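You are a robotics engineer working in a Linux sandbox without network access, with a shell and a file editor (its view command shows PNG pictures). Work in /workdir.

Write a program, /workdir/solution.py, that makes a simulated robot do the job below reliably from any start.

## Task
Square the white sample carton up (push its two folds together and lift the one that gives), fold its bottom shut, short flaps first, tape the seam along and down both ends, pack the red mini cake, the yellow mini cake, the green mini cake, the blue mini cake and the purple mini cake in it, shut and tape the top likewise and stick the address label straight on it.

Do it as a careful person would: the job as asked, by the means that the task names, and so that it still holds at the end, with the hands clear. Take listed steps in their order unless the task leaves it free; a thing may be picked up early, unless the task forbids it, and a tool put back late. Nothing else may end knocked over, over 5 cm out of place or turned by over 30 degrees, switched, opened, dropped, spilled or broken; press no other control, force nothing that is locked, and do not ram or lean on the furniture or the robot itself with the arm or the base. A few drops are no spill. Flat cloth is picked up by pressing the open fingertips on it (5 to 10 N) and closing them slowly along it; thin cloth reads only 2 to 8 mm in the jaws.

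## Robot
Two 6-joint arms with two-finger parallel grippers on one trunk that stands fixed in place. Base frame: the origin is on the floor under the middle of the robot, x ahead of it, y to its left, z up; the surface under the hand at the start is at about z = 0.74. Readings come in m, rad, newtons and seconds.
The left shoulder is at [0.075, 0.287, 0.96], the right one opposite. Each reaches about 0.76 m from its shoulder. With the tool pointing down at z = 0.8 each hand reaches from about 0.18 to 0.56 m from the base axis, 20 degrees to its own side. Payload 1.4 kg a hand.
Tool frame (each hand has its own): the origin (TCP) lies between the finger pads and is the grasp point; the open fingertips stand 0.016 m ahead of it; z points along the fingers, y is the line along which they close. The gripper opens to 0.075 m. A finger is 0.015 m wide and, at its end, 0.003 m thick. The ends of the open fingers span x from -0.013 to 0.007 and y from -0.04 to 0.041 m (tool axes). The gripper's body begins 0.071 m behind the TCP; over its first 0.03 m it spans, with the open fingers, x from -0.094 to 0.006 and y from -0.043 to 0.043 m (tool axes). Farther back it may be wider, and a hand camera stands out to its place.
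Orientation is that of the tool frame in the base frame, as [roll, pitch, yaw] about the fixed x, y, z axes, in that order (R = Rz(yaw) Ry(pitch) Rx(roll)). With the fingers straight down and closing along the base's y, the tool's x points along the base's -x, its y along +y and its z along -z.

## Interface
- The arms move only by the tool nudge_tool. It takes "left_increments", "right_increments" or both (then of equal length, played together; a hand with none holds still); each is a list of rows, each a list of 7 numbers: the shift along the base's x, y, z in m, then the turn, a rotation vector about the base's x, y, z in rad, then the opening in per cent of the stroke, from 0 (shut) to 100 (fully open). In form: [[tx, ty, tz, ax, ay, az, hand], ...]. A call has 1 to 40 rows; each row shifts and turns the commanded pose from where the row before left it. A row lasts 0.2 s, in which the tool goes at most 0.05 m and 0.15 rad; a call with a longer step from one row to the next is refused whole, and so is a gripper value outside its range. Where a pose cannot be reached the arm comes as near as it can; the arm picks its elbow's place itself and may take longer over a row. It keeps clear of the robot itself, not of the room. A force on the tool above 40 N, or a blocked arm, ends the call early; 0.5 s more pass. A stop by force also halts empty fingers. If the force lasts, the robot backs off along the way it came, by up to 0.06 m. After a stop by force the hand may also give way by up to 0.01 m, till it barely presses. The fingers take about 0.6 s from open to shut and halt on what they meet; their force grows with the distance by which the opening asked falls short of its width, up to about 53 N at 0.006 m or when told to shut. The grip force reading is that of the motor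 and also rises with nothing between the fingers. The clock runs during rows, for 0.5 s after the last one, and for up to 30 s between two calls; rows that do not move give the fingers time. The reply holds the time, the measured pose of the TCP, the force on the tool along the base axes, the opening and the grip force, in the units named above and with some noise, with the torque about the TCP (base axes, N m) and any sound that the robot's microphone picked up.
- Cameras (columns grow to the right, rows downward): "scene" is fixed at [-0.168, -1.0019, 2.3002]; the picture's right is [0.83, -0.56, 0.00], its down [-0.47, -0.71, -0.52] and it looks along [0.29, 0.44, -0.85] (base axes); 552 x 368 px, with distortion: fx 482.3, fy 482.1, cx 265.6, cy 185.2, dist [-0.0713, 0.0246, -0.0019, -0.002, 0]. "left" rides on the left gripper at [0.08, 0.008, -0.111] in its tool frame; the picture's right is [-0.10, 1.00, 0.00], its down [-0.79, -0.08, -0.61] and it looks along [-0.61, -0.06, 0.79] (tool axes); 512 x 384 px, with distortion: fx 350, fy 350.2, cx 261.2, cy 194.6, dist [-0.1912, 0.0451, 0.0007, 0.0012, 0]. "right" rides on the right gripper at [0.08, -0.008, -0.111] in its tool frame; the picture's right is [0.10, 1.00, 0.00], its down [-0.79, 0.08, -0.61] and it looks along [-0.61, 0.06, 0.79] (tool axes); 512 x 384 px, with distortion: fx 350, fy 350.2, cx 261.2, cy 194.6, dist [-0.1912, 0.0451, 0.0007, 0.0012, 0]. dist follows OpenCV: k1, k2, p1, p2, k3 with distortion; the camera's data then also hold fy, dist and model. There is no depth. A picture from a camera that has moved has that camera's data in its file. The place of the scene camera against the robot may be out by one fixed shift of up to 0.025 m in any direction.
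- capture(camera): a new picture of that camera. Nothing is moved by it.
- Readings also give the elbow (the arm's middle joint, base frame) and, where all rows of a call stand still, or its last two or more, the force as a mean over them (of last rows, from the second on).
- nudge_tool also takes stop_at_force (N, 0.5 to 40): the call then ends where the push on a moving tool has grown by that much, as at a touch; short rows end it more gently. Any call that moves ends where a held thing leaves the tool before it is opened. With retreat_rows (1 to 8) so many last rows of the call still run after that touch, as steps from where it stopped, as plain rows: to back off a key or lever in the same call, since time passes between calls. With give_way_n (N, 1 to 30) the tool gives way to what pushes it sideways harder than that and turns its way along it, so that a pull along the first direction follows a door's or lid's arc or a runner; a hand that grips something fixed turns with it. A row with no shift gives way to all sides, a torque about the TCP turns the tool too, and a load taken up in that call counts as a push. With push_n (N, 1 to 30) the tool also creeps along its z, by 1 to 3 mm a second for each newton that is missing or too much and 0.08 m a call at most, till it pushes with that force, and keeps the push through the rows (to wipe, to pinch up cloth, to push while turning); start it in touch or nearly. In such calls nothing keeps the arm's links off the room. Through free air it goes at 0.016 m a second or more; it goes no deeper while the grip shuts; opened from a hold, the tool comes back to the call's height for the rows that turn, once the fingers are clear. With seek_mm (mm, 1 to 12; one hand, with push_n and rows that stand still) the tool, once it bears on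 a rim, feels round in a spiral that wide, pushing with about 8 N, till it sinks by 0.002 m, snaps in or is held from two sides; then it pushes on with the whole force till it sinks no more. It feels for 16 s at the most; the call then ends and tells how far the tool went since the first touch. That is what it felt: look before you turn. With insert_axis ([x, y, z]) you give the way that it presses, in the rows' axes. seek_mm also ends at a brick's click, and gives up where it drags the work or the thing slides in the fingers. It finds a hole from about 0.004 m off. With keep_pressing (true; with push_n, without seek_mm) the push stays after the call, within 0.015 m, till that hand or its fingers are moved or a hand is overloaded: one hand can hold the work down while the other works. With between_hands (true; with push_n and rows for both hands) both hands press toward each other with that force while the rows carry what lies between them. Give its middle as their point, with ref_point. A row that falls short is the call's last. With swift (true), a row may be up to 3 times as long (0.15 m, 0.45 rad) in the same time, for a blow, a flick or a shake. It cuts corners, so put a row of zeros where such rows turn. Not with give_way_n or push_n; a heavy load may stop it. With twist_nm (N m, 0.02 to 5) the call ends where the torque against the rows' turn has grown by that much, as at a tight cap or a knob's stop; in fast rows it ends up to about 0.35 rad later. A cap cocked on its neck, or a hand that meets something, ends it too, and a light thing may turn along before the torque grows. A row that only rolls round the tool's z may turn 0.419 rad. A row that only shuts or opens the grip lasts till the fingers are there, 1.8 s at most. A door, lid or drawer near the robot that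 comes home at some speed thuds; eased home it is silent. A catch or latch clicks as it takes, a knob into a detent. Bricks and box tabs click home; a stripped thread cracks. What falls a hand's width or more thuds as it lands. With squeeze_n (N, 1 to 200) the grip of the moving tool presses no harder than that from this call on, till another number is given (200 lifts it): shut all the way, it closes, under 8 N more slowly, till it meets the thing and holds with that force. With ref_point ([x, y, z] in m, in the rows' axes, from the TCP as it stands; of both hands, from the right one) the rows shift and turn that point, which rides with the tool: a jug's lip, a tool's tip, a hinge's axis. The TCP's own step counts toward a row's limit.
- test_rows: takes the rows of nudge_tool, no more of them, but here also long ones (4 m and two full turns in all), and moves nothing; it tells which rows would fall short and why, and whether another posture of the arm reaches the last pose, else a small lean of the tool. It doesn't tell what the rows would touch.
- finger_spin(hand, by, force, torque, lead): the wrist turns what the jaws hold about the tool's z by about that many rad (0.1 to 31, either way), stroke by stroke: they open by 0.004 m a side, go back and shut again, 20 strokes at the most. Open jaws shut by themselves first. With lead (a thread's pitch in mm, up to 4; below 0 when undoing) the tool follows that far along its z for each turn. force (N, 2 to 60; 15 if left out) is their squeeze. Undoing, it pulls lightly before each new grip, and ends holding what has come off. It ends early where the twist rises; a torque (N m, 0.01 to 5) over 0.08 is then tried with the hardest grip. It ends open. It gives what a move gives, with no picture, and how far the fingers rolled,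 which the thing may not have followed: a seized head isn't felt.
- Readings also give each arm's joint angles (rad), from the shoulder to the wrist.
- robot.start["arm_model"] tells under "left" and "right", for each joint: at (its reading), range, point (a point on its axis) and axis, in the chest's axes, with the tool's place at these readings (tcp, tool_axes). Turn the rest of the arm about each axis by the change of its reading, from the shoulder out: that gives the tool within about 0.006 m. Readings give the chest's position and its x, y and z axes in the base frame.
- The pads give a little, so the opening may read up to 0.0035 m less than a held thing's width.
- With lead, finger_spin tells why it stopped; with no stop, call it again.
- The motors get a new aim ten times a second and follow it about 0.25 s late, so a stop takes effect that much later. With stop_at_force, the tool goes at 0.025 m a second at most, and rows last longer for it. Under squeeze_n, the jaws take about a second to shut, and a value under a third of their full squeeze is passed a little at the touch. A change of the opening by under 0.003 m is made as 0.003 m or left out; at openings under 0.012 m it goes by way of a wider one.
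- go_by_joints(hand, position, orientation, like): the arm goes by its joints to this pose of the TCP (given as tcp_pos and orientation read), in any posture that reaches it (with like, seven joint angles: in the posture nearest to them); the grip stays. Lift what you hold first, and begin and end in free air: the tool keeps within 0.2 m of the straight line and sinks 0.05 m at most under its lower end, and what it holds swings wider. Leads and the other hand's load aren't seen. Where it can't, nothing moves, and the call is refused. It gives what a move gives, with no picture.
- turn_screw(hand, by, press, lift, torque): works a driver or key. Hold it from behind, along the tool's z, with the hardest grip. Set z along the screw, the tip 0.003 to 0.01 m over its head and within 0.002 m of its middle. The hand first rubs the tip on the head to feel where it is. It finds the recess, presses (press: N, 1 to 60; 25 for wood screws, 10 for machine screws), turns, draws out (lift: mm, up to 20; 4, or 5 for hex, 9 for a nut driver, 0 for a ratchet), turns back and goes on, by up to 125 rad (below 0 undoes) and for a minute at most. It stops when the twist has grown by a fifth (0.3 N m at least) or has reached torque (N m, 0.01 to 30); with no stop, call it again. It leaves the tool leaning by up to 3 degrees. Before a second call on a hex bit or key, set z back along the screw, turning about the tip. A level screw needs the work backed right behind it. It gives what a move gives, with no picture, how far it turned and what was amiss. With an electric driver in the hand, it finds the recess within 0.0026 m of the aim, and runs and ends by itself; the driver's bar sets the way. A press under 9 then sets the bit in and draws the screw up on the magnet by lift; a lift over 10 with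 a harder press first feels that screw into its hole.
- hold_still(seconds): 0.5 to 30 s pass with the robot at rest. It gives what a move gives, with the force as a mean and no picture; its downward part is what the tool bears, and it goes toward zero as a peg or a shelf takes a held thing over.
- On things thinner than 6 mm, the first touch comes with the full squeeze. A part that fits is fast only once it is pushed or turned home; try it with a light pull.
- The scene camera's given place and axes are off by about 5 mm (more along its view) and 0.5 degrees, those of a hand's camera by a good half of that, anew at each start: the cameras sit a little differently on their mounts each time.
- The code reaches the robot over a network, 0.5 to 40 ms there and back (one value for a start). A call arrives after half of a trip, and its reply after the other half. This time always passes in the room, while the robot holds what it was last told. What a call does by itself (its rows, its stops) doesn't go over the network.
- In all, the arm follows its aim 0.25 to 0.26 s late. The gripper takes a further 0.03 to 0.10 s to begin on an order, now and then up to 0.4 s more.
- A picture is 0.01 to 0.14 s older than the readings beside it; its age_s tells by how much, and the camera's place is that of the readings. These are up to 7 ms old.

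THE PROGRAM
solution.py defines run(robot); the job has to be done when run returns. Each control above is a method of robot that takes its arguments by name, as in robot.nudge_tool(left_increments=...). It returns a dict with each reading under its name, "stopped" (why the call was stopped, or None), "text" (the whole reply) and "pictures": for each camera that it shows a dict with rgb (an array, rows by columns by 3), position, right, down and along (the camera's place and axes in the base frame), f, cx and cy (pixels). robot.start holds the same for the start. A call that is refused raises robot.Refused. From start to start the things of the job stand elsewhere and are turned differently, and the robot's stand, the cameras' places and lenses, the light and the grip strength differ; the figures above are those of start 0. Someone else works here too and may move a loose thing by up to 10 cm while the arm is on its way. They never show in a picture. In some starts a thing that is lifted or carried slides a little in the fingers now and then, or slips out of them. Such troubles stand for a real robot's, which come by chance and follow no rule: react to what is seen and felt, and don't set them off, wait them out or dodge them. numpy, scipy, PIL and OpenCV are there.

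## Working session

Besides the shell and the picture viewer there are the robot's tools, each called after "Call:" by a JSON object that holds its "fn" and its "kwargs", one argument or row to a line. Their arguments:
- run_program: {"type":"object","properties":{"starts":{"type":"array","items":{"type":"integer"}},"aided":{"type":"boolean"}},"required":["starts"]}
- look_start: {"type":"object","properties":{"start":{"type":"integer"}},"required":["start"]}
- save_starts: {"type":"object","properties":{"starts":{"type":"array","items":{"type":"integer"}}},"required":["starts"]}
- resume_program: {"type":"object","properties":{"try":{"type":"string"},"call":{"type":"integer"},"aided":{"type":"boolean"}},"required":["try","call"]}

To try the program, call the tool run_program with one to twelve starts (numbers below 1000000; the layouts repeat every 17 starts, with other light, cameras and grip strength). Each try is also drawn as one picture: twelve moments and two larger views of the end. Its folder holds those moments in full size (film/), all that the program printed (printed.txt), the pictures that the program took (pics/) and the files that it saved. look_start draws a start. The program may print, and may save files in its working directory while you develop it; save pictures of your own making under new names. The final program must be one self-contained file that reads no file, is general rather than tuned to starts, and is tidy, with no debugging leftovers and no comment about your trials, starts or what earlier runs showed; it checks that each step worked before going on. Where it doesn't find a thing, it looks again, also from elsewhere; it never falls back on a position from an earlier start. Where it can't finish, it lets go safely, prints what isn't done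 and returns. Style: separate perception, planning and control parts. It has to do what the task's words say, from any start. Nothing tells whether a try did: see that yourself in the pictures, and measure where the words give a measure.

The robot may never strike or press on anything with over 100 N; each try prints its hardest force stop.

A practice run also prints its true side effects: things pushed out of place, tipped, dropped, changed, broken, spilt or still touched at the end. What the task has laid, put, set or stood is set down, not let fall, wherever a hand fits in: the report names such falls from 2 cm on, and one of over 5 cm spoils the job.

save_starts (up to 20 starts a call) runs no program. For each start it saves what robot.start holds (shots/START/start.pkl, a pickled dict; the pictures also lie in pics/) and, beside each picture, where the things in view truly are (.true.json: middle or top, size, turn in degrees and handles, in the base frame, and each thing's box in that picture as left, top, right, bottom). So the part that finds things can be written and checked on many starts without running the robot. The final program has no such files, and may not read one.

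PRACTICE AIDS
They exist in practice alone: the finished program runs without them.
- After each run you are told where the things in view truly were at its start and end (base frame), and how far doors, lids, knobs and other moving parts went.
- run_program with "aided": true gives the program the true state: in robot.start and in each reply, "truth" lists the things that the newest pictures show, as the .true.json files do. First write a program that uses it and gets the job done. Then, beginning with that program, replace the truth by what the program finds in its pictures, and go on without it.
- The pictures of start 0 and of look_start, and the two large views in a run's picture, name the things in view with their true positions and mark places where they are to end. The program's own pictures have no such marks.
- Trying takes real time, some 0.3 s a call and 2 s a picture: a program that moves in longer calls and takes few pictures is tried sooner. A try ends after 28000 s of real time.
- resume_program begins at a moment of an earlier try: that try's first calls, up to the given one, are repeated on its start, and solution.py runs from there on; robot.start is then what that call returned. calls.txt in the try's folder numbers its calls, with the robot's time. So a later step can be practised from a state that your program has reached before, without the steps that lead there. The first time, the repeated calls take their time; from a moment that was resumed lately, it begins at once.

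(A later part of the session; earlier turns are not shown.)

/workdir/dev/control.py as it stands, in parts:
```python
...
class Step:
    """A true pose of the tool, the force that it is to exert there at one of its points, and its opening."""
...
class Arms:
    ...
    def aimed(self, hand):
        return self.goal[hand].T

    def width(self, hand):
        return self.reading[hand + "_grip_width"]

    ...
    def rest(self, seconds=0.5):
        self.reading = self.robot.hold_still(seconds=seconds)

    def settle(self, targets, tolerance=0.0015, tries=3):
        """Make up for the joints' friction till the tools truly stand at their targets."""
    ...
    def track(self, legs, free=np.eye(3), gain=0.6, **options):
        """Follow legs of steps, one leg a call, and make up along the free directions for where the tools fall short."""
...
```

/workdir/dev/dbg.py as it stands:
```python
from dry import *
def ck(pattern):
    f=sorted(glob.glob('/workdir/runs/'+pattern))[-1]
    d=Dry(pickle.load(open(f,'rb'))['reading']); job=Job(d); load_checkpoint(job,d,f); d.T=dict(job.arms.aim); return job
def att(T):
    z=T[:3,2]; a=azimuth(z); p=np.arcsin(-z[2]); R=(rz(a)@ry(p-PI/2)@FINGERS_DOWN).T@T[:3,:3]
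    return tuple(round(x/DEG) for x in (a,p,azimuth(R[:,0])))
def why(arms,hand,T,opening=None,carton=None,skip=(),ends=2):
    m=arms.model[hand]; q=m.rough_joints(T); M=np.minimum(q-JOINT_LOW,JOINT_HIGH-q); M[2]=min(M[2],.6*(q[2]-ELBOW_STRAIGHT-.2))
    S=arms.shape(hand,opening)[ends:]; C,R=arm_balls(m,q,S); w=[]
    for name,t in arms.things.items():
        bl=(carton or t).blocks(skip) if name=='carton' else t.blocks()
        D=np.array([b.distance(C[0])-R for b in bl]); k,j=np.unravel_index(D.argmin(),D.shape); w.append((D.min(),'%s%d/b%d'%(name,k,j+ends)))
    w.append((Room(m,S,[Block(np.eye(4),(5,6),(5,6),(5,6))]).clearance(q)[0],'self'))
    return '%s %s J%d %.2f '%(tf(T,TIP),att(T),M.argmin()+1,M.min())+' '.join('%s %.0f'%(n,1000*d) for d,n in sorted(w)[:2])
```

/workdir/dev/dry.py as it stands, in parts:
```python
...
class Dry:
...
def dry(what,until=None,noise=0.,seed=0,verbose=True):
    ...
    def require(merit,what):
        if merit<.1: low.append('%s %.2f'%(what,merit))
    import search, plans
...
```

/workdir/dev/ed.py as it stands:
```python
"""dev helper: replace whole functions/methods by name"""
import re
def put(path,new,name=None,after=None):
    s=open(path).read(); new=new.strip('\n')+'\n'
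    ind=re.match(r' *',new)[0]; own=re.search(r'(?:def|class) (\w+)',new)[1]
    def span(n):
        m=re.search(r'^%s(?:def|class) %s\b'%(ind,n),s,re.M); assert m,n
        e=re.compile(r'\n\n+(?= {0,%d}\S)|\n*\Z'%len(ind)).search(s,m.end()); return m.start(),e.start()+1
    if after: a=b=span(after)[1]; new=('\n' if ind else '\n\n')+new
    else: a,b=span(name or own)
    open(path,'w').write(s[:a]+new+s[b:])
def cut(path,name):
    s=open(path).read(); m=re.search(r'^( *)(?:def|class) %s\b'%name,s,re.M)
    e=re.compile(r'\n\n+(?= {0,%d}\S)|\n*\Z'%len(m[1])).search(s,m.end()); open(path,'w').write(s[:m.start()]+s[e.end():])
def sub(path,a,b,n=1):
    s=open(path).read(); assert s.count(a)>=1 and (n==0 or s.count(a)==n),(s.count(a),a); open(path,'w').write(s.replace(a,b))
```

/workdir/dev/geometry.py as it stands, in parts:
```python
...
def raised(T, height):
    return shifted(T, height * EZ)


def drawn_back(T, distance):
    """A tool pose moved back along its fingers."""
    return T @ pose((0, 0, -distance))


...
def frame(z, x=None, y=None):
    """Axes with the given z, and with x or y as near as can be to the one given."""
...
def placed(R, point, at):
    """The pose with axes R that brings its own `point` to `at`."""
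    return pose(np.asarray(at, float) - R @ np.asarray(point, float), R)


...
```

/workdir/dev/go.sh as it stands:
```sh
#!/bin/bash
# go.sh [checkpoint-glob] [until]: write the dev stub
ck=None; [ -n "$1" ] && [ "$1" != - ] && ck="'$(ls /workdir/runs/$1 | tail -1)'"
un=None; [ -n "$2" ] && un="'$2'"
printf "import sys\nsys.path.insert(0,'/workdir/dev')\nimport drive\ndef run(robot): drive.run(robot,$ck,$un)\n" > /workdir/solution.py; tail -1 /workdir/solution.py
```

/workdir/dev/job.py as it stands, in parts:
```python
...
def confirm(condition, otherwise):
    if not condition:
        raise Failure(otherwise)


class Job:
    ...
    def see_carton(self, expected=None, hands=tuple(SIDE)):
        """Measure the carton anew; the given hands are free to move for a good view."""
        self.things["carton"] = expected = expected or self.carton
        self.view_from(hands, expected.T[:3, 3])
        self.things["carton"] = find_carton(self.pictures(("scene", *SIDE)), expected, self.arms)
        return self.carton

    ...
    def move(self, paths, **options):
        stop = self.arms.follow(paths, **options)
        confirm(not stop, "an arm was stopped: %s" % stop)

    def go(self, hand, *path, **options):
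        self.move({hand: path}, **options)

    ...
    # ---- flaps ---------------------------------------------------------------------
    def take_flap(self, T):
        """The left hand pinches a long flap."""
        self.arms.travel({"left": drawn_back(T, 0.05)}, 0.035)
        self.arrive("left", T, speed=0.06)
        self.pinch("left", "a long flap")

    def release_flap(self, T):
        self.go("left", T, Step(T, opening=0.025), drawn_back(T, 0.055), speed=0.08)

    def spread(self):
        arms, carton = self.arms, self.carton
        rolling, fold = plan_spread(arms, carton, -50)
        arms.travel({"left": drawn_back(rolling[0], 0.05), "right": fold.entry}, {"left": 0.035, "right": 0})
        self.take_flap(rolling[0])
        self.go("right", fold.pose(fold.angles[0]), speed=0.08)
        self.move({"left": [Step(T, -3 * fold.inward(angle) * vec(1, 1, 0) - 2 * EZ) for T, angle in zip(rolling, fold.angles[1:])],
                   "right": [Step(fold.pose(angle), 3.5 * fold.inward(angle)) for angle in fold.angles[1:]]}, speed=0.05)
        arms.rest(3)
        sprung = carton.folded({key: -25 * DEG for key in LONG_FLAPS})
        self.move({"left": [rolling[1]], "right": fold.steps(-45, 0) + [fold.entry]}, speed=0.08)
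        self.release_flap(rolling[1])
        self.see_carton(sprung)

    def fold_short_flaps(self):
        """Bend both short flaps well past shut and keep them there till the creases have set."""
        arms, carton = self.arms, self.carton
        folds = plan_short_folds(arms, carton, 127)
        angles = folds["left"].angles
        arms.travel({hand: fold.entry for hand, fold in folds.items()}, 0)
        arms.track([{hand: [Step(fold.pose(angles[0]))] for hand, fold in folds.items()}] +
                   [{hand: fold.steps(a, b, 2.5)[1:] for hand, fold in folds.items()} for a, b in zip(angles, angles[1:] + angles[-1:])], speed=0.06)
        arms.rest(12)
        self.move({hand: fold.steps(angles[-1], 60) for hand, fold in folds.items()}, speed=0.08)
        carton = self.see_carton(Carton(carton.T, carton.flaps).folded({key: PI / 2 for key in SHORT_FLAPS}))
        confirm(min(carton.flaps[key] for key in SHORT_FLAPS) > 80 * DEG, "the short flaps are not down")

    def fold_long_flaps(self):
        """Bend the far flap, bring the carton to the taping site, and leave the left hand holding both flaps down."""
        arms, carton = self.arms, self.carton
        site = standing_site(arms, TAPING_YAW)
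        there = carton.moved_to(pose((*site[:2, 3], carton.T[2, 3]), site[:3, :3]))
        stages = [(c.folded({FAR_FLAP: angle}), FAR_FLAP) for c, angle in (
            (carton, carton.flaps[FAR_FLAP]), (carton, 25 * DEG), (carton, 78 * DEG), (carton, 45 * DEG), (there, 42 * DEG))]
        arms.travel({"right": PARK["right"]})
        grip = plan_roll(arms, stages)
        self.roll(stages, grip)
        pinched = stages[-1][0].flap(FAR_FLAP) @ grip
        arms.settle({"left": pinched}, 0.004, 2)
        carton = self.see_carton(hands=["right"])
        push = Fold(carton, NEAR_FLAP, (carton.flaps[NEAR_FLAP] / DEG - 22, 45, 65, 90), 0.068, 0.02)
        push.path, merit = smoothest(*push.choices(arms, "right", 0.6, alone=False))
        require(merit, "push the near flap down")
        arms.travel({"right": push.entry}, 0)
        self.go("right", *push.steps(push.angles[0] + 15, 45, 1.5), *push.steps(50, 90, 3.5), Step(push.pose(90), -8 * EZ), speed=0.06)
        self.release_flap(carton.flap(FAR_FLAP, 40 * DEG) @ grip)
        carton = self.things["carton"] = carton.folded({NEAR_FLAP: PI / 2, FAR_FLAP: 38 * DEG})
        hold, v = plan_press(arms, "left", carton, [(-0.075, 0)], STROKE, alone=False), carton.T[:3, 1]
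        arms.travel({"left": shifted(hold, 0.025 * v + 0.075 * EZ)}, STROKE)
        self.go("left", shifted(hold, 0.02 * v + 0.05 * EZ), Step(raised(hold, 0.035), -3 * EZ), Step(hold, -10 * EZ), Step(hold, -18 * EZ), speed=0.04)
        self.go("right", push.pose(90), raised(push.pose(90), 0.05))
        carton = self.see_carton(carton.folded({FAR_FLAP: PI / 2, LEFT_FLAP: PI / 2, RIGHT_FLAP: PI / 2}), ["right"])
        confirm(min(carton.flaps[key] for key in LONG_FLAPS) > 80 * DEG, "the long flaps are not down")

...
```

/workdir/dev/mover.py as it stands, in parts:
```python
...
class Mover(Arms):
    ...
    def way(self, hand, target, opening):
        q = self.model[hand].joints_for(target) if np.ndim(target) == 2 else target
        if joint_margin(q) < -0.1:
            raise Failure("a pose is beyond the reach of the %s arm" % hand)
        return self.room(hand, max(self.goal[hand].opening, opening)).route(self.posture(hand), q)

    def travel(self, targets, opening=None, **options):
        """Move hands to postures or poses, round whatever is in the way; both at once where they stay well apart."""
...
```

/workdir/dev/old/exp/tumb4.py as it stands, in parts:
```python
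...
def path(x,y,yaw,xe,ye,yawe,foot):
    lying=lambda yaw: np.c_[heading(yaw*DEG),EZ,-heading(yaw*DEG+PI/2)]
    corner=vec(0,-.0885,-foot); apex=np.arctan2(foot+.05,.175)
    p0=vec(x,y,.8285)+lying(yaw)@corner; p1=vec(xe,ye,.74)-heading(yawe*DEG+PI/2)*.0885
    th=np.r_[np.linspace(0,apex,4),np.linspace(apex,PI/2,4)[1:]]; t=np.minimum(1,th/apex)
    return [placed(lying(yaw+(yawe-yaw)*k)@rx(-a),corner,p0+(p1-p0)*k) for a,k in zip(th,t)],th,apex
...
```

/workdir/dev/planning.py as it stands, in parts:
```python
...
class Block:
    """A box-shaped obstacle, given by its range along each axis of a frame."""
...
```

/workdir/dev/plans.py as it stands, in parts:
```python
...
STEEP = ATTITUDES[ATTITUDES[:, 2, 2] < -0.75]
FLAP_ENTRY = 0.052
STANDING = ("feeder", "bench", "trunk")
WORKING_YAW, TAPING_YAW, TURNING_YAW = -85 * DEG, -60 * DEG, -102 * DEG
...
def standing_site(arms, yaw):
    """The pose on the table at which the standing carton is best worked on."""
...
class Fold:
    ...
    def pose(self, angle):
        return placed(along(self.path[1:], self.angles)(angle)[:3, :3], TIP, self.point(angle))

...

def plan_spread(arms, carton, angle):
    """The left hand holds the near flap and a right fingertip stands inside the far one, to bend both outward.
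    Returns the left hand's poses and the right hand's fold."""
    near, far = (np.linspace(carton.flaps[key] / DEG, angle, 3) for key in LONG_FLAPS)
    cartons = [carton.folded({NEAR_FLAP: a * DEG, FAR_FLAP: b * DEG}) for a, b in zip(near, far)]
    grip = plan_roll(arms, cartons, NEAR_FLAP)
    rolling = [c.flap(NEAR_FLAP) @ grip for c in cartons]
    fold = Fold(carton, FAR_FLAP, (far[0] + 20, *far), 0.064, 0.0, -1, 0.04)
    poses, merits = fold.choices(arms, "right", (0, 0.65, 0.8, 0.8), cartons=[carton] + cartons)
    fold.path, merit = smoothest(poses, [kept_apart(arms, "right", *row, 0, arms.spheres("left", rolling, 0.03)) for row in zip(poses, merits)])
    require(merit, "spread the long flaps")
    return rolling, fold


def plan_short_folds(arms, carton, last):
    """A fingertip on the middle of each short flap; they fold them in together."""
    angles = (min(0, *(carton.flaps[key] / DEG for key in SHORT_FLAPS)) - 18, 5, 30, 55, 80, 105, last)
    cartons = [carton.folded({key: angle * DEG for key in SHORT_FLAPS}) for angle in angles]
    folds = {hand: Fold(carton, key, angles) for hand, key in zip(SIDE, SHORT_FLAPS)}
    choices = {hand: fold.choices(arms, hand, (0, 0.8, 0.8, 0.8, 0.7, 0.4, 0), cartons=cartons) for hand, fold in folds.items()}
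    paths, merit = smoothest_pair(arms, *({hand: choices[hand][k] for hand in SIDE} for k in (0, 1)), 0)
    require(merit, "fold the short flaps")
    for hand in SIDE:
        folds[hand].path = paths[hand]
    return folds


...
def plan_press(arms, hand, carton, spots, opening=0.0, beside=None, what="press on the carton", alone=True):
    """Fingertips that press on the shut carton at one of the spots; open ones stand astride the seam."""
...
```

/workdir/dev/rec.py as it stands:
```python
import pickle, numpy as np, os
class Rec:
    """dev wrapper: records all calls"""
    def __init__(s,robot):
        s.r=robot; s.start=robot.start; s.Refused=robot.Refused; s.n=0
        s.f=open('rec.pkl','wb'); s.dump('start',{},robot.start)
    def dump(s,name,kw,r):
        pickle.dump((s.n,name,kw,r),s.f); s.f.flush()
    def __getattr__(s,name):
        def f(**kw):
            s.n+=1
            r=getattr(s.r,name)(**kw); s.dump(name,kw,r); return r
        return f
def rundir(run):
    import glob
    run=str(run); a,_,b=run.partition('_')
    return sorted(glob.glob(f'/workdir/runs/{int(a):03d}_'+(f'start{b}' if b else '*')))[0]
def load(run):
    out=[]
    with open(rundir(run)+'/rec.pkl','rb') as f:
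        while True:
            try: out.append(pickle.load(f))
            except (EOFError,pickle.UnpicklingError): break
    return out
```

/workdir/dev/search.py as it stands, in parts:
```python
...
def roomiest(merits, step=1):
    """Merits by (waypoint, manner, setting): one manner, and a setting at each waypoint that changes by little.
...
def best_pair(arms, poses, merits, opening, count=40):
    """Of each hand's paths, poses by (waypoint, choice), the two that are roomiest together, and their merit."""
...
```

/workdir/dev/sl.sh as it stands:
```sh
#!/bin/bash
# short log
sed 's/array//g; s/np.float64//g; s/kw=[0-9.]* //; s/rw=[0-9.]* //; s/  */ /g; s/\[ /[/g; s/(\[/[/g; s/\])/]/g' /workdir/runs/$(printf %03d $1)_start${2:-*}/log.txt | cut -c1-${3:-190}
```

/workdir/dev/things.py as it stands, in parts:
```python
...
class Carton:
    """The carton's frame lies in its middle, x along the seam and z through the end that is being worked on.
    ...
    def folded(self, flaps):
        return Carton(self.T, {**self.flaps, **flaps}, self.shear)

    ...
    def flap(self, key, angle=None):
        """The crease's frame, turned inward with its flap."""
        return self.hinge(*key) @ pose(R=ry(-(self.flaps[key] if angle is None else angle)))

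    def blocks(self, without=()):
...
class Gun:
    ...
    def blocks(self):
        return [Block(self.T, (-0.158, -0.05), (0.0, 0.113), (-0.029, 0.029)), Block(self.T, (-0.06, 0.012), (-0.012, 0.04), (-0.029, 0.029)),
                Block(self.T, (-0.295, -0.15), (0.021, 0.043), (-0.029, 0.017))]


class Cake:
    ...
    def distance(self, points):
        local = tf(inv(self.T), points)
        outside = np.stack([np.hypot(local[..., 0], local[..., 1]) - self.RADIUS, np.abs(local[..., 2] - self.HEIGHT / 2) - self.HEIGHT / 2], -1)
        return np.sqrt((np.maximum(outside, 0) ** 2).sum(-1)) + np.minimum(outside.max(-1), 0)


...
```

```bash
cd /workdir/dev; python - <<'E'
from ed import *
for n in ('Fold','plan_spread','plan_short_folds'): cut('plans.py',n)
put('plans.py','''
def flap_grips(key):
    """Pinches of a flap's free edge in the flap's frame, by (place and way round, slant)."""
    half = (WIDTH, LENGTH)[key[1]] / 2 - 0.022
    return np.array([[placed(frame(vec(0, np.sin(slant), -np.cos(slant)), y=flip * EX), TIP, (0, side, 0.06)) for slant in np.arange(-90, 91, 10) * DEG]
                     for side in np.linspace(-half, half, 7) for flip in (1, -1)])


def pinch_merits(arms, hand, key, grips, cartons, loose):
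    """Merits of pinches for holding a flap in all these states of the carton, and for coming and going in the loose ones."""
    return np.min([arms.merits(hand, c.flap(key) @ grips, 0.004, ("carton",), c.blocks((key,))) for c in cartons] +
                  [arms.merits(hand, drawn_back(c.flap(key) @ grips, back), PINCH_OPENING, ("carton",), c.blocks((key,)), ends=0)
                   for c in loose for back in (0, FLAP_ENTRY)] +
                  [4 * (Block(np.eye(4), (-1, 1), np.array((-0.5, 0.5)) * (WIDTH, LENGTH)[key[1]], (0, FLAP))
                        .distance(drawn_back(grips, FLAP_ENTRY - TIP[2])[..., :3, 3]) - 0.012) * 10], 0)


def plan_spread(arms, carton, site, angle):
    """Both hands' paths as they hold the long flaps, slide the carton to the site and bend the flaps outward; and its states on the way."""
    there = Carton(raised(site, carton.T[2, 3] - TABLE_Z), carton.flaps)
    cartons = [carton, there] + [there.folded({key: part * angle for key in LONG_FLAPS}) for part in (0.5, 1)]
    poses, merits = {}, {}
    for hand, key in zip(SIDE, (FAR_FLAP, NEAR_FLAP)):
        grips = flap_grips(key).reshape(-1, 4, 4)
        poses[hand] = np.array([c.flap(key) @ grips for c in cartons])
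        merits[hand] = pinch_merits(arms, hand, key, grips, cartons, cartons[::2])
    paths, merit = best_pair(arms, poses, merits, PINCH_OPENING)
    require(merit, "spread the long flaps")
    return paths, cartons


def plan_fold(arms, hand, carton, key, last):
    """One hand folds a flap to the last angle (degrees): it pinches it and rolls it half way, then opens and presses on
    with the outer fingertip. Returns the poses of the pinch, the steps of the fingertip and their merit."""
    def at(angle):
        return carton.folded({key: angle * DEG})

    grips = flap_grips(key)
    pinched = [at(angle) for angle in np.linspace(carton.flaps[key] / DEG, 55, 4)]
    stages = [(59, 12, 0.022), (66, 38, 0.036), (80, 70, 0.04), (min(last, 100), 95, 0.04)] + [(last, last, 0.02)] * (last > 100)
    merits, steps = [pinch_merits(arms, hand, key, grips, pinched, pinched[:1])], []
    for angle, lag, opening in stages:
        tips = TIP + grips[..., 0, 1, None] * opening / 2 * EY
        poses = np.array([[at(angle).flap(key) @ placed(ry(lag * DEG) @ grip[:3, :3], tip, tf(grip, TIP) + CARD / 2 * EX)
                           for grip, tip in zip(*row)] for row in zip(grips, tips)])
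        merits.append(arms.merits(hand, poses, opening, ("carton",), at(angle).blocks((key,) * (lag < 60)), ends=4 * (lag >= 60)))
        steps.append((poses, tips, opening))
    k, slants, merit = roomiest(np.array(merits), 2)
    return ([c.flap(key) @ grips[k, slants[0]] for c in pinched],
            [Step(poses[k, j], -3.5 * EZ, tips[k, j], opening) for (poses, tips, opening), j in zip(steps, slants[1:])], merit)
''','plan_roll')
sub('plans.py','FLAP_ENTRY = 0.052','FLAP_ENTRY, PINCH_OPENING = 0.052, 0.035')
for n in ('take_flap','release_flap','fold_short_flaps'): cut('job.py',n)
put('job.py','''
    def pinch(self, poses):
        """Hands take flaps between their fingertips."""
        arms = self.arms
        arms.travel({hand: drawn_back(T, FLAP_ENTRY) for hand, T in poses.items()}, PINCH_OPENING)
        self.move({hand: [T] for hand, T in poses.items()}, speed=0.08)
        arms.settle(poses, 0.003, 2)
        self.move({hand: [Step(arms.aimed(hand), opening=0)] for hand in poses}, rest=3)
        for hand in poses:
            confirm(0.0012 < arms.width(hand) < 0.009, "the %s hand has missed the flap" % hand)

    def unpinch(self, poses):
        self.move({hand: [T, Step(T, opening=PINCH_OPENING)] for hand, T in poses.items()}, speed=0.08)
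        self.move({hand: [drawn_back(T, FLAP_ENTRY)] for hand, T in poses.items()}, speed=0.1)
''')
put('job.py','''
    def spread(self):
        arms = self.arms
        paths, cartons = plan_spread(arms, self.carton, standing_site(arms, TAPING_YAW), -46 * DEG)
        self.pinch({hand: path[0] for hand, path in paths.items()})
        self.move({hand: [Step(T, -EZ) for T in path[1:]] for hand, path in paths.items()}, speed=0.06)
        arms.rest(4)
        self.unpinch({hand: path[2] for hand, path in paths.items()})
        self.see_carton(cartons[2])

    def fold(self, hand, key, last, seconds):
        """Bend a flap to the last angle (degrees) and keep it there till the crease has set."""
        arms, carton = self.arms, self.carton
        pinched, steps, merit = plan_fold(arms, hand, carton, key, last)
        require(merit, "fold a flap")
        arms.travel({OTHER[hand]: PARK[OTHER[hand]]})
        self.pinch({hand: pinched[0]})
        self.go(hand, *[Step(T, -2.5 * EZ) for T in pinched[1:]], speed=0.07)
        for step in steps:
            arms.track([{hand: [step]}], EZ[None], speed=0.07)
        arms.track([{hand: steps[-1:]}], EZ[None])
        arms.rest(seconds)
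        self.go(hand, Step(steps[-2].T), Step(raised(steps[2].T, 0.01)), Step(raised(steps[2].T, 0.06)), speed=0.08)
        self.see_carton(Carton(carton.T, {**carton.flaps, key: 0.76 * (last - 12) * DEG}))

    def fold_short_flaps(self):
        for key in (RIGHT_FLAP, LEFT_FLAP):
            self.fold("right", key, 125, 12)
''')
put('job.py','''
    def fold_long_flaps(self):
        """Leaves the left hand holding both flaps down."""
        arms = self.arms
        self.fold("right", FAR_FLAP, 90, 12)
        self.fold("left", NEAR_FLAP, 90, 12)
        carton = self.carton
        hold = plan_press(arms, "left", carton, [(-0.075, 0)], STROKE, alone=False)
        arms.travel({"left": raised(hold, 0.065)}, STROKE)
        self.go("left", raised(hold, 0.04), Step(raised(hold, 0.025), -3 * EZ), Step(hold, -10 * EZ), Step(hold, -16 * EZ), speed=0.04)
        carton = self.see_carton(carton.folded({key: PI / 2 for key in LONG_FLAPS + SHORT_FLAPS}), ["right"])
        confirm(min(carton.flaps[key] for key in LONG_FLAPS) > 80 * DEG, "the long flaps are not down")
''')
E
sed -i 's/if merit<.1:/if merit<float(os.environ.get("LOW",.1)):/' dry.py; LOW=.9 python dry.py /workdir/runs/049_start3/ck_170_stage.pkl b_tape | sed 's/look [0-9.]*; //g'; ./go.sh '049_start3/ck_170_stage*' b_long
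```

```text
b_spread    22s cpu 0.5 spread the long flaps -0.08; look 0.21
b_short     69s cpu 0.7 fold a flap 0.22; fold a flap 0.25; look 0.29
b_long FAILED a pose is beyond the reach of the right arm ['fold a flap -0.91']
total 95 s
def run(robot): drive.run(robot,'/workdir/runs/049_start3/ck_170_stage.pkl','b_long')Traceback (most recent call last):
  File "/workdir/dev/dry.py", line 48, in dry
    try: f(job)
         ~^^^^^
  File "/workdir/dev/job.py", line 346, in fold_long_flaps
    self.fold("right", FAR_FLAP, 90, 12)
    ~~~~~~~~~^^^^^^^^^^^^^^^^^^^^^^^^^^^
  File "/workdir/dev/job.py", line 330, in fold
    self.pinch({hand: pinched[0]})
    ~~~~~~~~~~^^^^^^^^^^^^^^^^^^^^
  File "/workdir/dev/job.py", line 67, in pinch
    arms.travel({hand: drawn_back(T, FLAP_ENTRY) for hand, T in poses.items()}, PINCH_OPENING)
    ~~~~~~~~~~~^^^^^^^^^^^^^^^^^^^^^^^^^^^^^^^^^^^^^^^^^^^^^^^^^^^^^^^^^^^^^^^^^^^^^^^^^^^^^^^
  File "/workdir/dev/mover.py", line 65, in travel
    routes = {hand: route for hand in waiting for route in [self.way(hand, targets[hand], opening[hand])] if route}
                                                            ~~~~~~~~^^^^^^^^^^^^^^^^^^^^^^^^^^^^^^^^^^^^
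  File "/workdir/dev/mover.py", line 57, in way
    raise Failure("a pose is beyond the reach of the %s arm" % hand)
geometry.Failure: a pose is beyond the reach of the right arm
```

```bash
cd /workdir/dev; cat > /tmp/a.py <<'E'
import sys; sys.path.insert(0,'/workdir/dev')
from dbg import *
import plans,search
plans.require=search.require=lambda m,w:0
job=ck('049_start3/ck_170_stage*'); arms=job.arms; c=job.carton
site=standing_site(arms,TAPING_YAW); print(site[:3,3])
paths,cs=plan_spread(arms,c,site,-46*DEG)
for h,key in zip(SIDE,(FAR_FLAP,NEAR_FLAP)):
    G=flap_grips(key).reshape(-1,4,4)
    print(h,[pinch_merits(arms,h,key,G,x,x[:1]).max().round(2) for x in (cs[:1],cs[1:],cs[:2],cs)])
    for T,k in zip(paths[h],cs): print(why(arms,h,T,.004,k,(key,)),'|',why(arms,h,drawn_back(T,.052),.035,k,(key,))[20:])
c=cs[2].folded({k:PI/2 for k in SHORT_FLAPS})
for h in SIDE:
    for key,o in (LONG_FLAPS,LONG_FLAPS[::-1]):
        print(h,key,[round(plan_fold(arms,h,c.folded({o:a*DEG}),key,90)[2],2) for a in (-23,58)])
E
python /tmp/a.py
```

```text
[ 0.43 -0.24  0.74]
left [np.float64(-0.08), np.float64(-0.07), np.float64(-0.08), np.float64(-0.08)]
[ 0.5   -0.136  0.986] (-87, 20, 10) J3 0.50 carton7/b3 -5 feeder0/b28 124 | 3] (-87, 20, 10) J3 0.56 carton7/b2 30 feeder1/b28 141
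[ 0.446 -0.115  0.986] (-56, 20, 10) J3 0.86 carton7/b3 -6 trunk1/b36 150 | 3] (-56, 20, 10) J3 0.96 carton7/b2 34 trunk1/b35 153
[ 0.476 -0.099  0.982] (-68, 18, -24) J3 0.78 carton7/b2 17 feeder1/b28 141 | 8] (-68, 18, -24) J3 0.87 carton7/b2 38 feeder1/b28 164
[ 0.493 -0.089  0.968] (-75, 14, -48) J3 0.74 carton7/b2 40 feeder1/b28 130 | 1] (-75, 14, -48) J5 0.68 carton7/b2 58 feeder1/b28 147
right [np.float64(0.17), np.float64(0.2), np.float64(0.02), np.float64(0.02)]
[ 0.339 -0.116  0.987] (90, 70, -179) J6 0.19 carton7/b3 21 self 161 | 6] (90, 70, -179) J4 0.09 carton7/b3 55 self 154
[ 0.305 -0.197  0.987] (121, 70, -179) J4 0.02 carton7/b3 22 self 134 | 6] (121, 70, -179) J4 -0.20 carton7/b3 56 self 120
[ 0.285 -0.209  0.982] (73, 60, 129) J4 0.36 carton7/b3 33 self 108 | 7] (73, 60, 129) J4 0.11 carton7/b3 63 self 97
[ 0.268 -0.219  0.968] (57, 41, 108) J3 0.63 carton7/b3 53 self 59 | 2] (57, 41, 108) J4 0.25 self 26 carton7/b3 85
left (1, 1, -1) [0.26, 0.21]
left (1, 1, 1) [0.26, 0.21]
right (1, 1, -1) [-0.29, -0.29]
right (1, 1, 1) [-0.91, -0.82]
```

```bash
cd /workdir/dev; python - <<'E'
from ed import *
put('plans.py','''
def flap_grips(key, leans=(0,)):
    """Pinches of a flap's free edge in the flap's frame, by (manner, slant along the edge)."""
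    half = (WIDTH, LENGTH)[key[1]] / 2 - 0.025
    return np.array([[placed(ry(lean * DEG) @ frame(vec(0, np.sin(slant), -np.cos(slant)), y=flip * EX), TIP, (0, side, 0.06))
                      for slant in np.arange(-80, 81, 10) * DEG] for side in np.linspace(-half, half, 7) for flip in (1, -1) for lean in leans])
''')
put('plans.py','''
def pinch_merits(arms, hand, key, grips, cartons, loose):
    """Merits of pinches for holding a flap in all these states of the carton, and for coming and going in the loose ones."""
    return np.min([arms.merits(hand, c.flap(key) @ grips, 0.004, ("carton",), c.blocks((key,))) for c in cartons] +
                  [arms.merits(hand, c.flap(key) @ shift @ grips, PINCH_OPENING, ("carton",), c.blocks((key,)), ends=0)
                   for c in loose for shift in (np.eye(4), OFF_FLAP)] +
                  [arms.merits(hand, loose[0].flap(key) @ grips, 0.004, ("carton",), loose[0].blocks(), ends=12)], 0)
''')
sub('plans.py','''        grips = flap_grips(key).reshape(-1, 4, 4)
        poses[hand] = np.array([c.flap(key) @ grips for c in cartons])
''','''        grips = flap_grips(key, (0, 10)).reshape(-1, 4, 4)
        poses[hand] = np.array([carton.flap(key) @ OFF_FLAP] + [c.flap(key) for c in cartons] + [cartons[2].flap(key) @ OFF_FLAP])[:, None] @ grips
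''')
sub('plans.py','''and bend the flaps outward; and its states on the way."""''','''and bend the flaps outward,
    and the carton as they leave it."""''')
sub('plans.py','    return paths, cartons\n','    return paths, cartons[2]\n')
sub('plans.py','return ([c.flap(key) @ grips[k, slants[0]] for c in pinched],','return ([T @ grips[k, slants[0]] for T in [carton.flap(key) @ OFF_FLAP] + [c.flap(key) for c in pinched]],')
sub('plans.py','FLAP_ENTRY, PINCH_OPENING = 0.052, 0.035','FLAP_ENTRY, PINCH_OPENING, OFF_FLAP = 0.052, 0.035, pose((0, 0, 0.046))')
put('job.py','''
    def pinch(self, paths):
        """Hands come by the first pose of their paths to the second, and take a flap there."""
        arms, poses = self.arms, {hand: path[1] for hand, path in paths.items()}
        arms.travel({hand: path[0] for hand, path in paths.items()}, PINCH_OPENING)
        self.move({hand: [T] for hand, T in poses.items()}, speed=0.08)
        arms.settle(poses, 0.003, 2)
        self.move({hand: [Step(arms.aimed(hand), opening=0)] for hand in poses}, rest=3)
        for hand in poses:
            confirm(0.0012 < arms.width(hand) < 0.009, "the %s hand has missed the flap" % hand)
''')
cut('job.py','unpinch')
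put('job.py','''
    def spread(self):
        arms = self.arms
        paths, spread = plan_spread(arms, self.carton, standing_site(arms, TAPING_YAW), -46 * DEG)
        self.pinch(paths)
        self.move({hand: [Step(T, -EZ) for T in path[2:5]] for hand, path in paths.items()}, speed=0.06)
        arms.rest(4)
        self.move({hand: [path[3], Step(path[3], opening=PINCH_OPENING)] for hand, path in paths.items()}, speed=0.08)
        self.move({hand: [path[5]] for hand, path in paths.items()})
        self.see_carton(spread)
''')
sub('job.py','self.pinch({hand: pinched[0]})','self.pinch({hand: pinched})')
sub('job.py','for T in pinched[1:]]','for T in pinched[2:]]')
sub('job.py','self.fold("right", FAR_FLAP, 90, 12)','self.fold("left", FAR_FLAP, 90, 12)')
E
LOW=.9 python dry.py /workdir/runs/049_start3/ck_170_stage.pkl b_tape | sed 's/look [0-9.]*; //g'
```

```text
b_spread    22s cpu 0.7 spread the long flaps 0.08; look 0.21
b_short     69s cpu 0.8 fold a flap 0.15; fold a flap 0.20; look 0.29
b_long      78s cpu 0.9 fold a flap 0.22; fold a flap 0.17; press on the carton 0.30; look 0.29
b_tape      85s cpu 0.8 tape the seam 0.24; take the tape gun 0.11; hold the carton 0.29; look 0.21
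total 254 s
```

Call:
{"fn": "resume_program", "kwargs": {
  "try": "049_start3",
  "call": 170,
  "aided": true
}}

```text
start 3: the program ran to its end; ended at 381 s after 63 calls; force stops 0; side effects: so carton back bottom is still touched; picture: runs/052_start3/film.png
truly, at the start (base frame, m): white sample carton middle [0.372, -0.214, 0.742], turned -88.0 degrees; mini cake middle [0.294, 0.19, 0.76], turned 18.0 degrees; white sample carton inside top [0.327, -0.216, 0.828], turned -88.0 degrees; mini cake middle [0.327, 0.031, 0.76], turned -106.0 degrees; mini cake middle [0.42, -0.016, 0.76], turned -171.0 degrees; mini cake middle [0.541, -0.087, 0.76], turned 9.0 degrees; mini cake middle [0.376, 0.221, 0.76], turned -108.0 degrees; address label middle [0.537, 0.071, 0.815], turned -88.0 degrees; white sample carton left bottom flap middle [0.28, -0.183, 0.749], turned to 0.0 degrees (shut 90.0, open 0.0); white sample carton left wall middle [0.37, -0.179, 0.749], turned to 2.0 degrees (shut 90.0, open 0.0); white sample carton front bottom flap middle [0.278, -0.218, 0.742], turned to 0.0 degrees (shut 90.0, open 0.0); white sample carton left top flap middle [0.46, -0.175, 0.749], turned to 0.0 degrees (shut 90.0, open 0.0); white sample carton front top flap middle [0.465, -0.21, 0.742], turned to 0.0 degrees (shut 90.0, open 0.0); white sample carton back bottom flap middle [0.285, -0.388, 0.752], turned to 0.0 degrees (shut 90.0, open 0.0); white sample carton back wall middle [0.379, -0.384, 0.752], turned to 178.0 degrees (shut 90.0, open 0.0); white sample carton right bottom flap middle [0.29, -0.423, 0.745], turned to -0.0 degrees (shut 90.0, open 0.0)
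truly, at the end (base frame, m): white sample carton middle [0.552, -0.192, 0.752], turned -58.0 degrees; mini cake middle [0.294, 0.19, 0.76], turned 18.0 degrees; white sample carton inside top [0.523, -0.21, 0.843], turned -58.0 degrees; mini cake middle [0.376, 0.221, 0.76], turned -108.0 degrees; white sample carton back bottom flap middle [0.485, -0.214, 0.948], turned to -18.4 degrees (shut 90.0, open 0.0); white sample carton left bottom flap middle [0.465, -0.141, 0.848], turned to 73.7 degrees (shut 90.0, open 0.0); white sample carton left wall middle [0.492, -0.076, 0.837], turned to 95.4 degrees (shut 90.0, open 0.0); white sample carton back wall middle [0.561, -0.167, 0.923], turned to 84.6 degrees (shut 90.0, open 0.0); white sample carton left top flap middle [0.569, -0.03, 0.826], turned to 1.8 degrees (shut 90.0, open 0.0); white sample carton right bottom flap middle [0.55, -0.278, 0.841], turned to 76.1 degrees (shut 90.0, open 0.0); white sample carton back top flap middle [0.641, -0.118, 0.911], turned to 0.8 degrees (shut 90.0, open 0.0); white sample carton front bottom flap middle [0.473, -0.241, 0.75], turned to -17.9 degrees (shut 90.0, open 0.0); white sample carton right wall middle [0.621, -0.283, 0.838], turned to 95.4 degrees (shut 90.0, open 0.0); white sample carton front top flap middle [0.631, -0.143, 0.744], turned to 4.8 degrees (shut 90.0, open 0.0); white sample carton right top flap middle [0.697, -0.236, 0.826], turned to -0.3 degrees (shut 90.0, open 0.0); red tape gun middle [0.457, -0.682, 0.769], turned 12.0 degrees
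truly, parts that move: white sample carton left bottom flap turns from 90 (shut) to 0 (open) degrees: 0 at the start, 0 to 124.2 on the way, 73.7 at the end; white sample carton left wall turns from 90 (shut) to 0 (open) degrees: 2 at the start, 2 to 95.4 on the way, 95.4 at the end; white sample carton front bottom flap turns from 90 (shut) to 0 (open) degrees: 0 at the start, -52 to 0.4 on the way, -17.9 at the end; white sample carton left top flap turns from 90 (shut) to 0 (open) degrees: 0 at the start, 0 to 1.8 on the way, 1.8 at the end; white sample carton front top flap turns from 90 (shut) to 0 (open) degrees: 0 at the start, 0 to 4.8 on the way, 4.8 at the end; white sample carton back bottom flap turns from 90 (shut) to 0 (open) degrees: 0 at the start, -52.1 to 10.8 on the way, -18.4 at the end; white sample carton back wall turns from 90 (shut) to 0 (open) degrees: 178 at the start, 84.6 to 178 on the way, 84.6 at the end; white sample carton right bottom flap turns from 90 (shut) to 0 (open) degrees: -0 at the start, -0.5 to 128 on the way, 76.1 at the end
FAILED 230 an arm was stopped: stopped in row 1 (left hand): the held thing left the tool; the commanded pose is now the measured one
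```

```bash
cd /workdir/dev; ./sl.sh 52 3 | grep -v '^ ' | tail -12; python trace.py 52_3 170 300 | sed 's/z\[-*0. -*0. 1.\] //; s/ x^-*0$//' | cut -c1-140 | head -70
```

```text
SEE 184 at [0.432 -0.239 0.876] yaw -60.0 z[0. 0. 1.] shear -0.2 LRNF 0 0 -28 -28 / 1 0 1 0 off [2. 1. 0. -0. 0. 0.] fit 0.0017
CK 184 b_spread t=289
SEE 204 at [0.434 -0.236 0.876] yaw -59.6 z[0. -0. 1.] shear 1.5 LRNF 0 77 -28 -28 / 1 0 1 1 off [2. 3. -0. 0. 0. 0.] fit 0.0013
SEE 223 at [0.435 -0.238 0.876] yaw -60.0 z[0. -0. 1.] shear 2.3 LRNF 75 77 -28 -28 / 1 0 1 2 off [1. -2. 0. 0. -0. -0.] fit 0.0015
CK 223 b_short t=367
TEXT 230 stopped in row 1 (left hand): the held thing left the tool; the commanded pose is now the measured one
Traceback (most recent call last):
geometry.Failure: an arm was stopped: stopped in row 1 (left hand): the held thing left the tool; the commanded pose is now the measured one

CK 230 b_short t=381
END at [0.557 -0.179 0.837] yaw -58.3 z[-0.84 -0.52 0.12] shear -5.4 LRNF 74 76 -18 -18 / 2 0 5 1
171 l*[494 -201 1037] w36 r*[340 -154 1034] w37 [0.423 -0.226 0.876] yaw -90.8 shear 5.8 LRNF 0 0 0 10 / 1 0 0 0
172 l*[501 -204 989] w36 r*[339 -154 986] w37 [0.423 -0.226 0.876] yaw -90.8 shear 5.8 LRNF 0 0 0 10 / 1 0 0 0
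173 l*[499 -205 989] w36 r[339 -154 986] w37 [0.423 -0.226 0.876] yaw -90.8 shear 5.8 LRNF 0 0 0 10 / 1 0 0 0
174 l*[501 -205 990] w36 r[339 -154 986] w37 [0.423 -0.226 0.876] yaw -90.8 shear 5.8 LRNF 0 0 0 9 / 1 0 0 0
175 l*[506 -205 991] w3 r*[331 -153 985] w3 [0.424 -0.225 0.877] yaw -90.5 shear 5.4 LRNF 0 0 -6 3 / 1 0 0 0
176 l*[531 -143 965] w3 r*[282 -251 962] w3 [0.431 -0.238 0.876] yaw -60.2 shear -0.5 LRNF 0 0 -52 -52 / 1 0 1 0
177 l[531 -143 965] w3 r[282 -252 961] w3 [0.431 -0.238 0.876] yaw -60.2 shear -0.5 LRNF 0 0 -52 -52 / 1 0 1 0
178 l*[514 -158 984] w35 r*[302 -240 982] w35 [0.432 -0.24 0.876] yaw -60.0 shear -0.2 LRNF 0 0 -28 -28 / 1 0 1 0
179 l*[524 -150 1022] w35 r*[287 -249 1022] w35 [0.432 -0.239 0.876] yaw -59.8 shear 0.2 LRNF 0 0 -28 -28 / 1 0 1 0
180 l*[315 -56 1031] w75 r*[287 -263 1015] w75 [0.432 -0.239 0.876] yaw -59.8 shear 0.2 LRNF 0 0 -28 -28 / 1 0 1 0
181 l[315 -56 1031] w75 r[287 -263 1015] w75 [0.432 -0.239 0.876] yaw -59.8 shear 0.2 LRNF 0 0 -28 -28 / 1 0 1 0
185 l*[277 406 1053] w75 r[287 -263 1015] w75 [0.432 -0.239 0.876] yaw -60.0 shear -0.2 LRNF 0 0 -28 -28 / 1 0 1 0
186 l[277 406 1053] w75 r*[528 -326 1032] w34 [0.432 -0.24 0.876] yaw -60.0 shear -0.2 LRNF 0 0 -28 -28 / 1 0 1 0
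187 l[277 406 1053] w75 r*[530 -325 980] w34 [0.432 -0.24 0.876] yaw -60.0 shear -0.2 LRNF 0 0 -28 -28 / 1 0 1 0
188 l[277 406 1053] w75 r*[529 -325 980] w34 [0.432 -0.24 0.876] yaw -60.0 shear -0.2 LRNF 0 0 -28 -28 / 1 0 1 0
189 l[277 406 1053] w75 r*[528 -325 985] w34 [0.432 -0.24 0.876] yaw -60.0 shear -0.2 LRNF 0 0 -28 -28 / 1 0 1 0
190 l[277 406 1053] w75 r*[528 -325 986] w2 [0.433 -0.24 0.877] yaw -60.0 shear 0.4 LRNF 0 0 -28 -28 / 1 0 1 0
191 l[277 406 1053] w75 r*[503 -280 959] w2 [0.435 -0.239 0.876] yaw -59.7 shear -0.1 LRNF 0 54 -28 -28 / 1 0 1 2
192 l[277 406 1053] w75 r*[501 -276 952] w23 [0.435 -0.238 0.876] yaw -59.7 shear 1.1 LRNF 0 50 -28 -28 / 1 0 1 2
193 l[277 406 1053] w75 r*[496 -269 948] w36 [0.434 -0.238 0.876] yaw -59.7 shear 1.1 LRNF 0 54 -28 -28 / 1 0 1 2
194 l[277 406 1053] w75 r*[491 -259 930] w39 [0.434 -0.238 0.876] yaw -59.7 shear 1.1 LRNF 0 79 -28 -28 / 1 0 1 2
195 l[277 406 1053] w75 r*[490 -258 913] w39 [0.434 -0.238 0.876] yaw -59.7 shear 1.1 LRNF 0 99 -28 -28 / 1 0 1 2
196 l[277 406 1053] w75 r*[498 -272 887] w20 [0.433 -0.237 0.876] yaw -59.6 shear 1.3 LRNF 0 128 -28 -28 / 1 0 1 2
197 l[277 406 1053] w75 r*[498 -272 887] w20 [0.433 -0.237 0.876] yaw -59.6 shear 1.3 LRNF 0 128 -28 -28 / 1 0 1 2
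198 l[277 406 1053] w75 r[498 -272 887] w20 [0.433 -0.237 0.876] yaw -59.6 shear 1.3 LRNF 0 128 -28 -28 / 1 0 1 2
199 l[277 406 1053] w75 r*[489 -258 989] w20 [0.434 -0.236 0.876] yaw -59.6 shear 1.5 LRNF 0 77 -28 -28 / 1 0 1 1
200 l*[366 -29 1033] w75 r*[268 -359 1057] w74 [0.434 -0.236 0.876] yaw -59.6 shear 1.5 LRNF 0 77 -28 -28 / 1 0 1 1
201 l[366 -29 1033] w75 r[268 -359 1057] w74 [0.434 -0.236 0.876] yaw -59.6 shear 1.5 LRNF 0 77 -28 -28 / 1 0 1 1
205 l*[275 406 1054] w75 r[268 -359 1057] w74 [0.434 -0.236 0.876] yaw -59.6 shear 1.5 LRNF 0 77 -28 -28 / 1 0 1 1
206 l[275 406 1054] w75 r*[425 -104 1031] w35 [0.434 -0.236 0.876] yaw -59.6 shear 1.5 LRNF 0 77 -28 -28 / 1 0 1 1
207 l[275 406 1054] w75 r*[428 -102 979] w35 [0.434 -0.236 0.876] yaw -59.6 shear 1.5 LRNF 0 77 -28 -28 / 1 0 1 1
208 l[275 406 1054] w75 r*[426 -101 984] w35 [0.434 -0.236 0.876] yaw -59.6 shear 1.5 LRNF 0 77 -28 -28 / 1 0 1 1
209 l[275 406 1054] w75 r*[426 -101 984] w2 [0.434 -0.237 0.876] yaw -59.4 shear 1.9 LRNF 0 77 -28 -28 / 1 0 1 1
210 l[275 406 1054] w75 r*[451 -148 958] w2 [0.435 -0.238 0.876] yaw -59.2 shear 2.8 LRNF 53 77 -28 -28 / 1 0 1 2
211 l[275 406 1054] w75 r*[453 -151 950] w22 [0.435 -0.238 0.876] yaw -59.3 shear 2.8 LRNF 52 77 -28 -28 / 1 0 1 2
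212 l[275 406 1054] w75 r*[457 -159 943] w36 [0.435 -0.238 0.876] yaw -59.3 shear 2.8 LRNF 58 77 -28 -28 / 1 0 1 2
213 l[275 406 1054] w75 r*[462 -167 935] w40 [0.434 -0.238 0.876] yaw -59.2 shear 2.8 LRNF 73 77 -28 -28 / 1 0 1 2
214 l[275 406 1054] w75 r*[463 -168 909] w40 [0.435 -0.239 0.876] yaw -59.6 shear 2.0 LRNF 104 77 -28 -28 / 1 0 1 2
215 l[275 406 1054] w75 r*[459 -156 892] w20 [0.437 -0.237 0.878] yaw -59.4 z[0.01 0.01 1.] shear 2.7 LRNF 124 77 -28 -31 / 1 0 1 2
216 l[275 406 1054] w75 r*[459 -156 891] w20 [0.437 -0.237 0.878] yaw -59.4 z[0.01 0.01 1.] shear 2.7 LRNF 124 77 -28 -31 / 1 0 1 2
217 l[275 406 1054] w75 r[459 -156 891] w20 [0.437 -0.237 0.878] yaw -59.4 z[0.01 0.01 1.] shear 2.7 LRNF 124 77 -28 -31 / 1 0 1 2
218 l[275 406 1054] w75 r*[464 -170 995] w20 [0.434 -0.237 0.876] yaw -60.0 shear 2.3 LRNF 75 77 -28 -28 / 1 0 1 2
219 l*[369 -24 1034] w75 r*[270 -354 1057] w74 [0.435 -0.238 0.876] yaw -60.0 shear 2.3 LRNF 75 77 -28 -28 / 1 0 1 2
220 l[368 -25 1035] w75 r[270 -354 1057] w74 [0.435 -0.238 0.876] yaw -60.0 shear 2.3 LRNF 75 77 -28 -28 / 1 0 1 2
224 l[368 -25 1035] w75 r*[247 -458 1060] w74 [0.435 -0.237 0.876] yaw -60.1 shear 2.3 LRNF 75 77 -28 -28 / 1 0 1 2
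225 l*[507 -87 1030] w35 r[247 -458 1060] w74 [0.435 -0.237 0.876] yaw -60.0 shear 2.3 LRNF 75 77 -28 -28 / 1 0 1 2
226 l*[490 -99 973] w35 r[247 -458 1060] w74 [0.435 -0.237 0.876] yaw -60.0 shear 2.3 LRNF 75 77 -28 -28 / 1 0 1 2
227 l*[487 -100 979] w35 r[247 -458 1060] w74 [0.435 -0.237 0.876] yaw -60.0 shear 2.3 LRNF 75 77 -28 -28 / 1 0 1 2
228 l*[487 -100 980] w3 r[247 -458 1060] w74 [0.436 -0.237 0.877] yaw -60.1 z[0.01 0. 1.] shear 2.3 LRNF 75 77 -28 -28 / 1 0 1 2
229 l*[412 -167 1019] w9 r[247 -458 1060] w74 [0.454 -0.281 0.914] yaw -56.9 z[-0.4 -0.07 0.91] shear 0.3 LRNF 75 78 -28 11 / 1 0 1 1 x^10
230 l*[418 -140 950] w8 r[247 -458 1060] w74 [0.557 -0.179 0.837] yaw -58.2 z[-0.84 -0.52 0.12] shear -5.4 LRNF 74 76 -18 -18 / 2 0 5 1 x^0 
```

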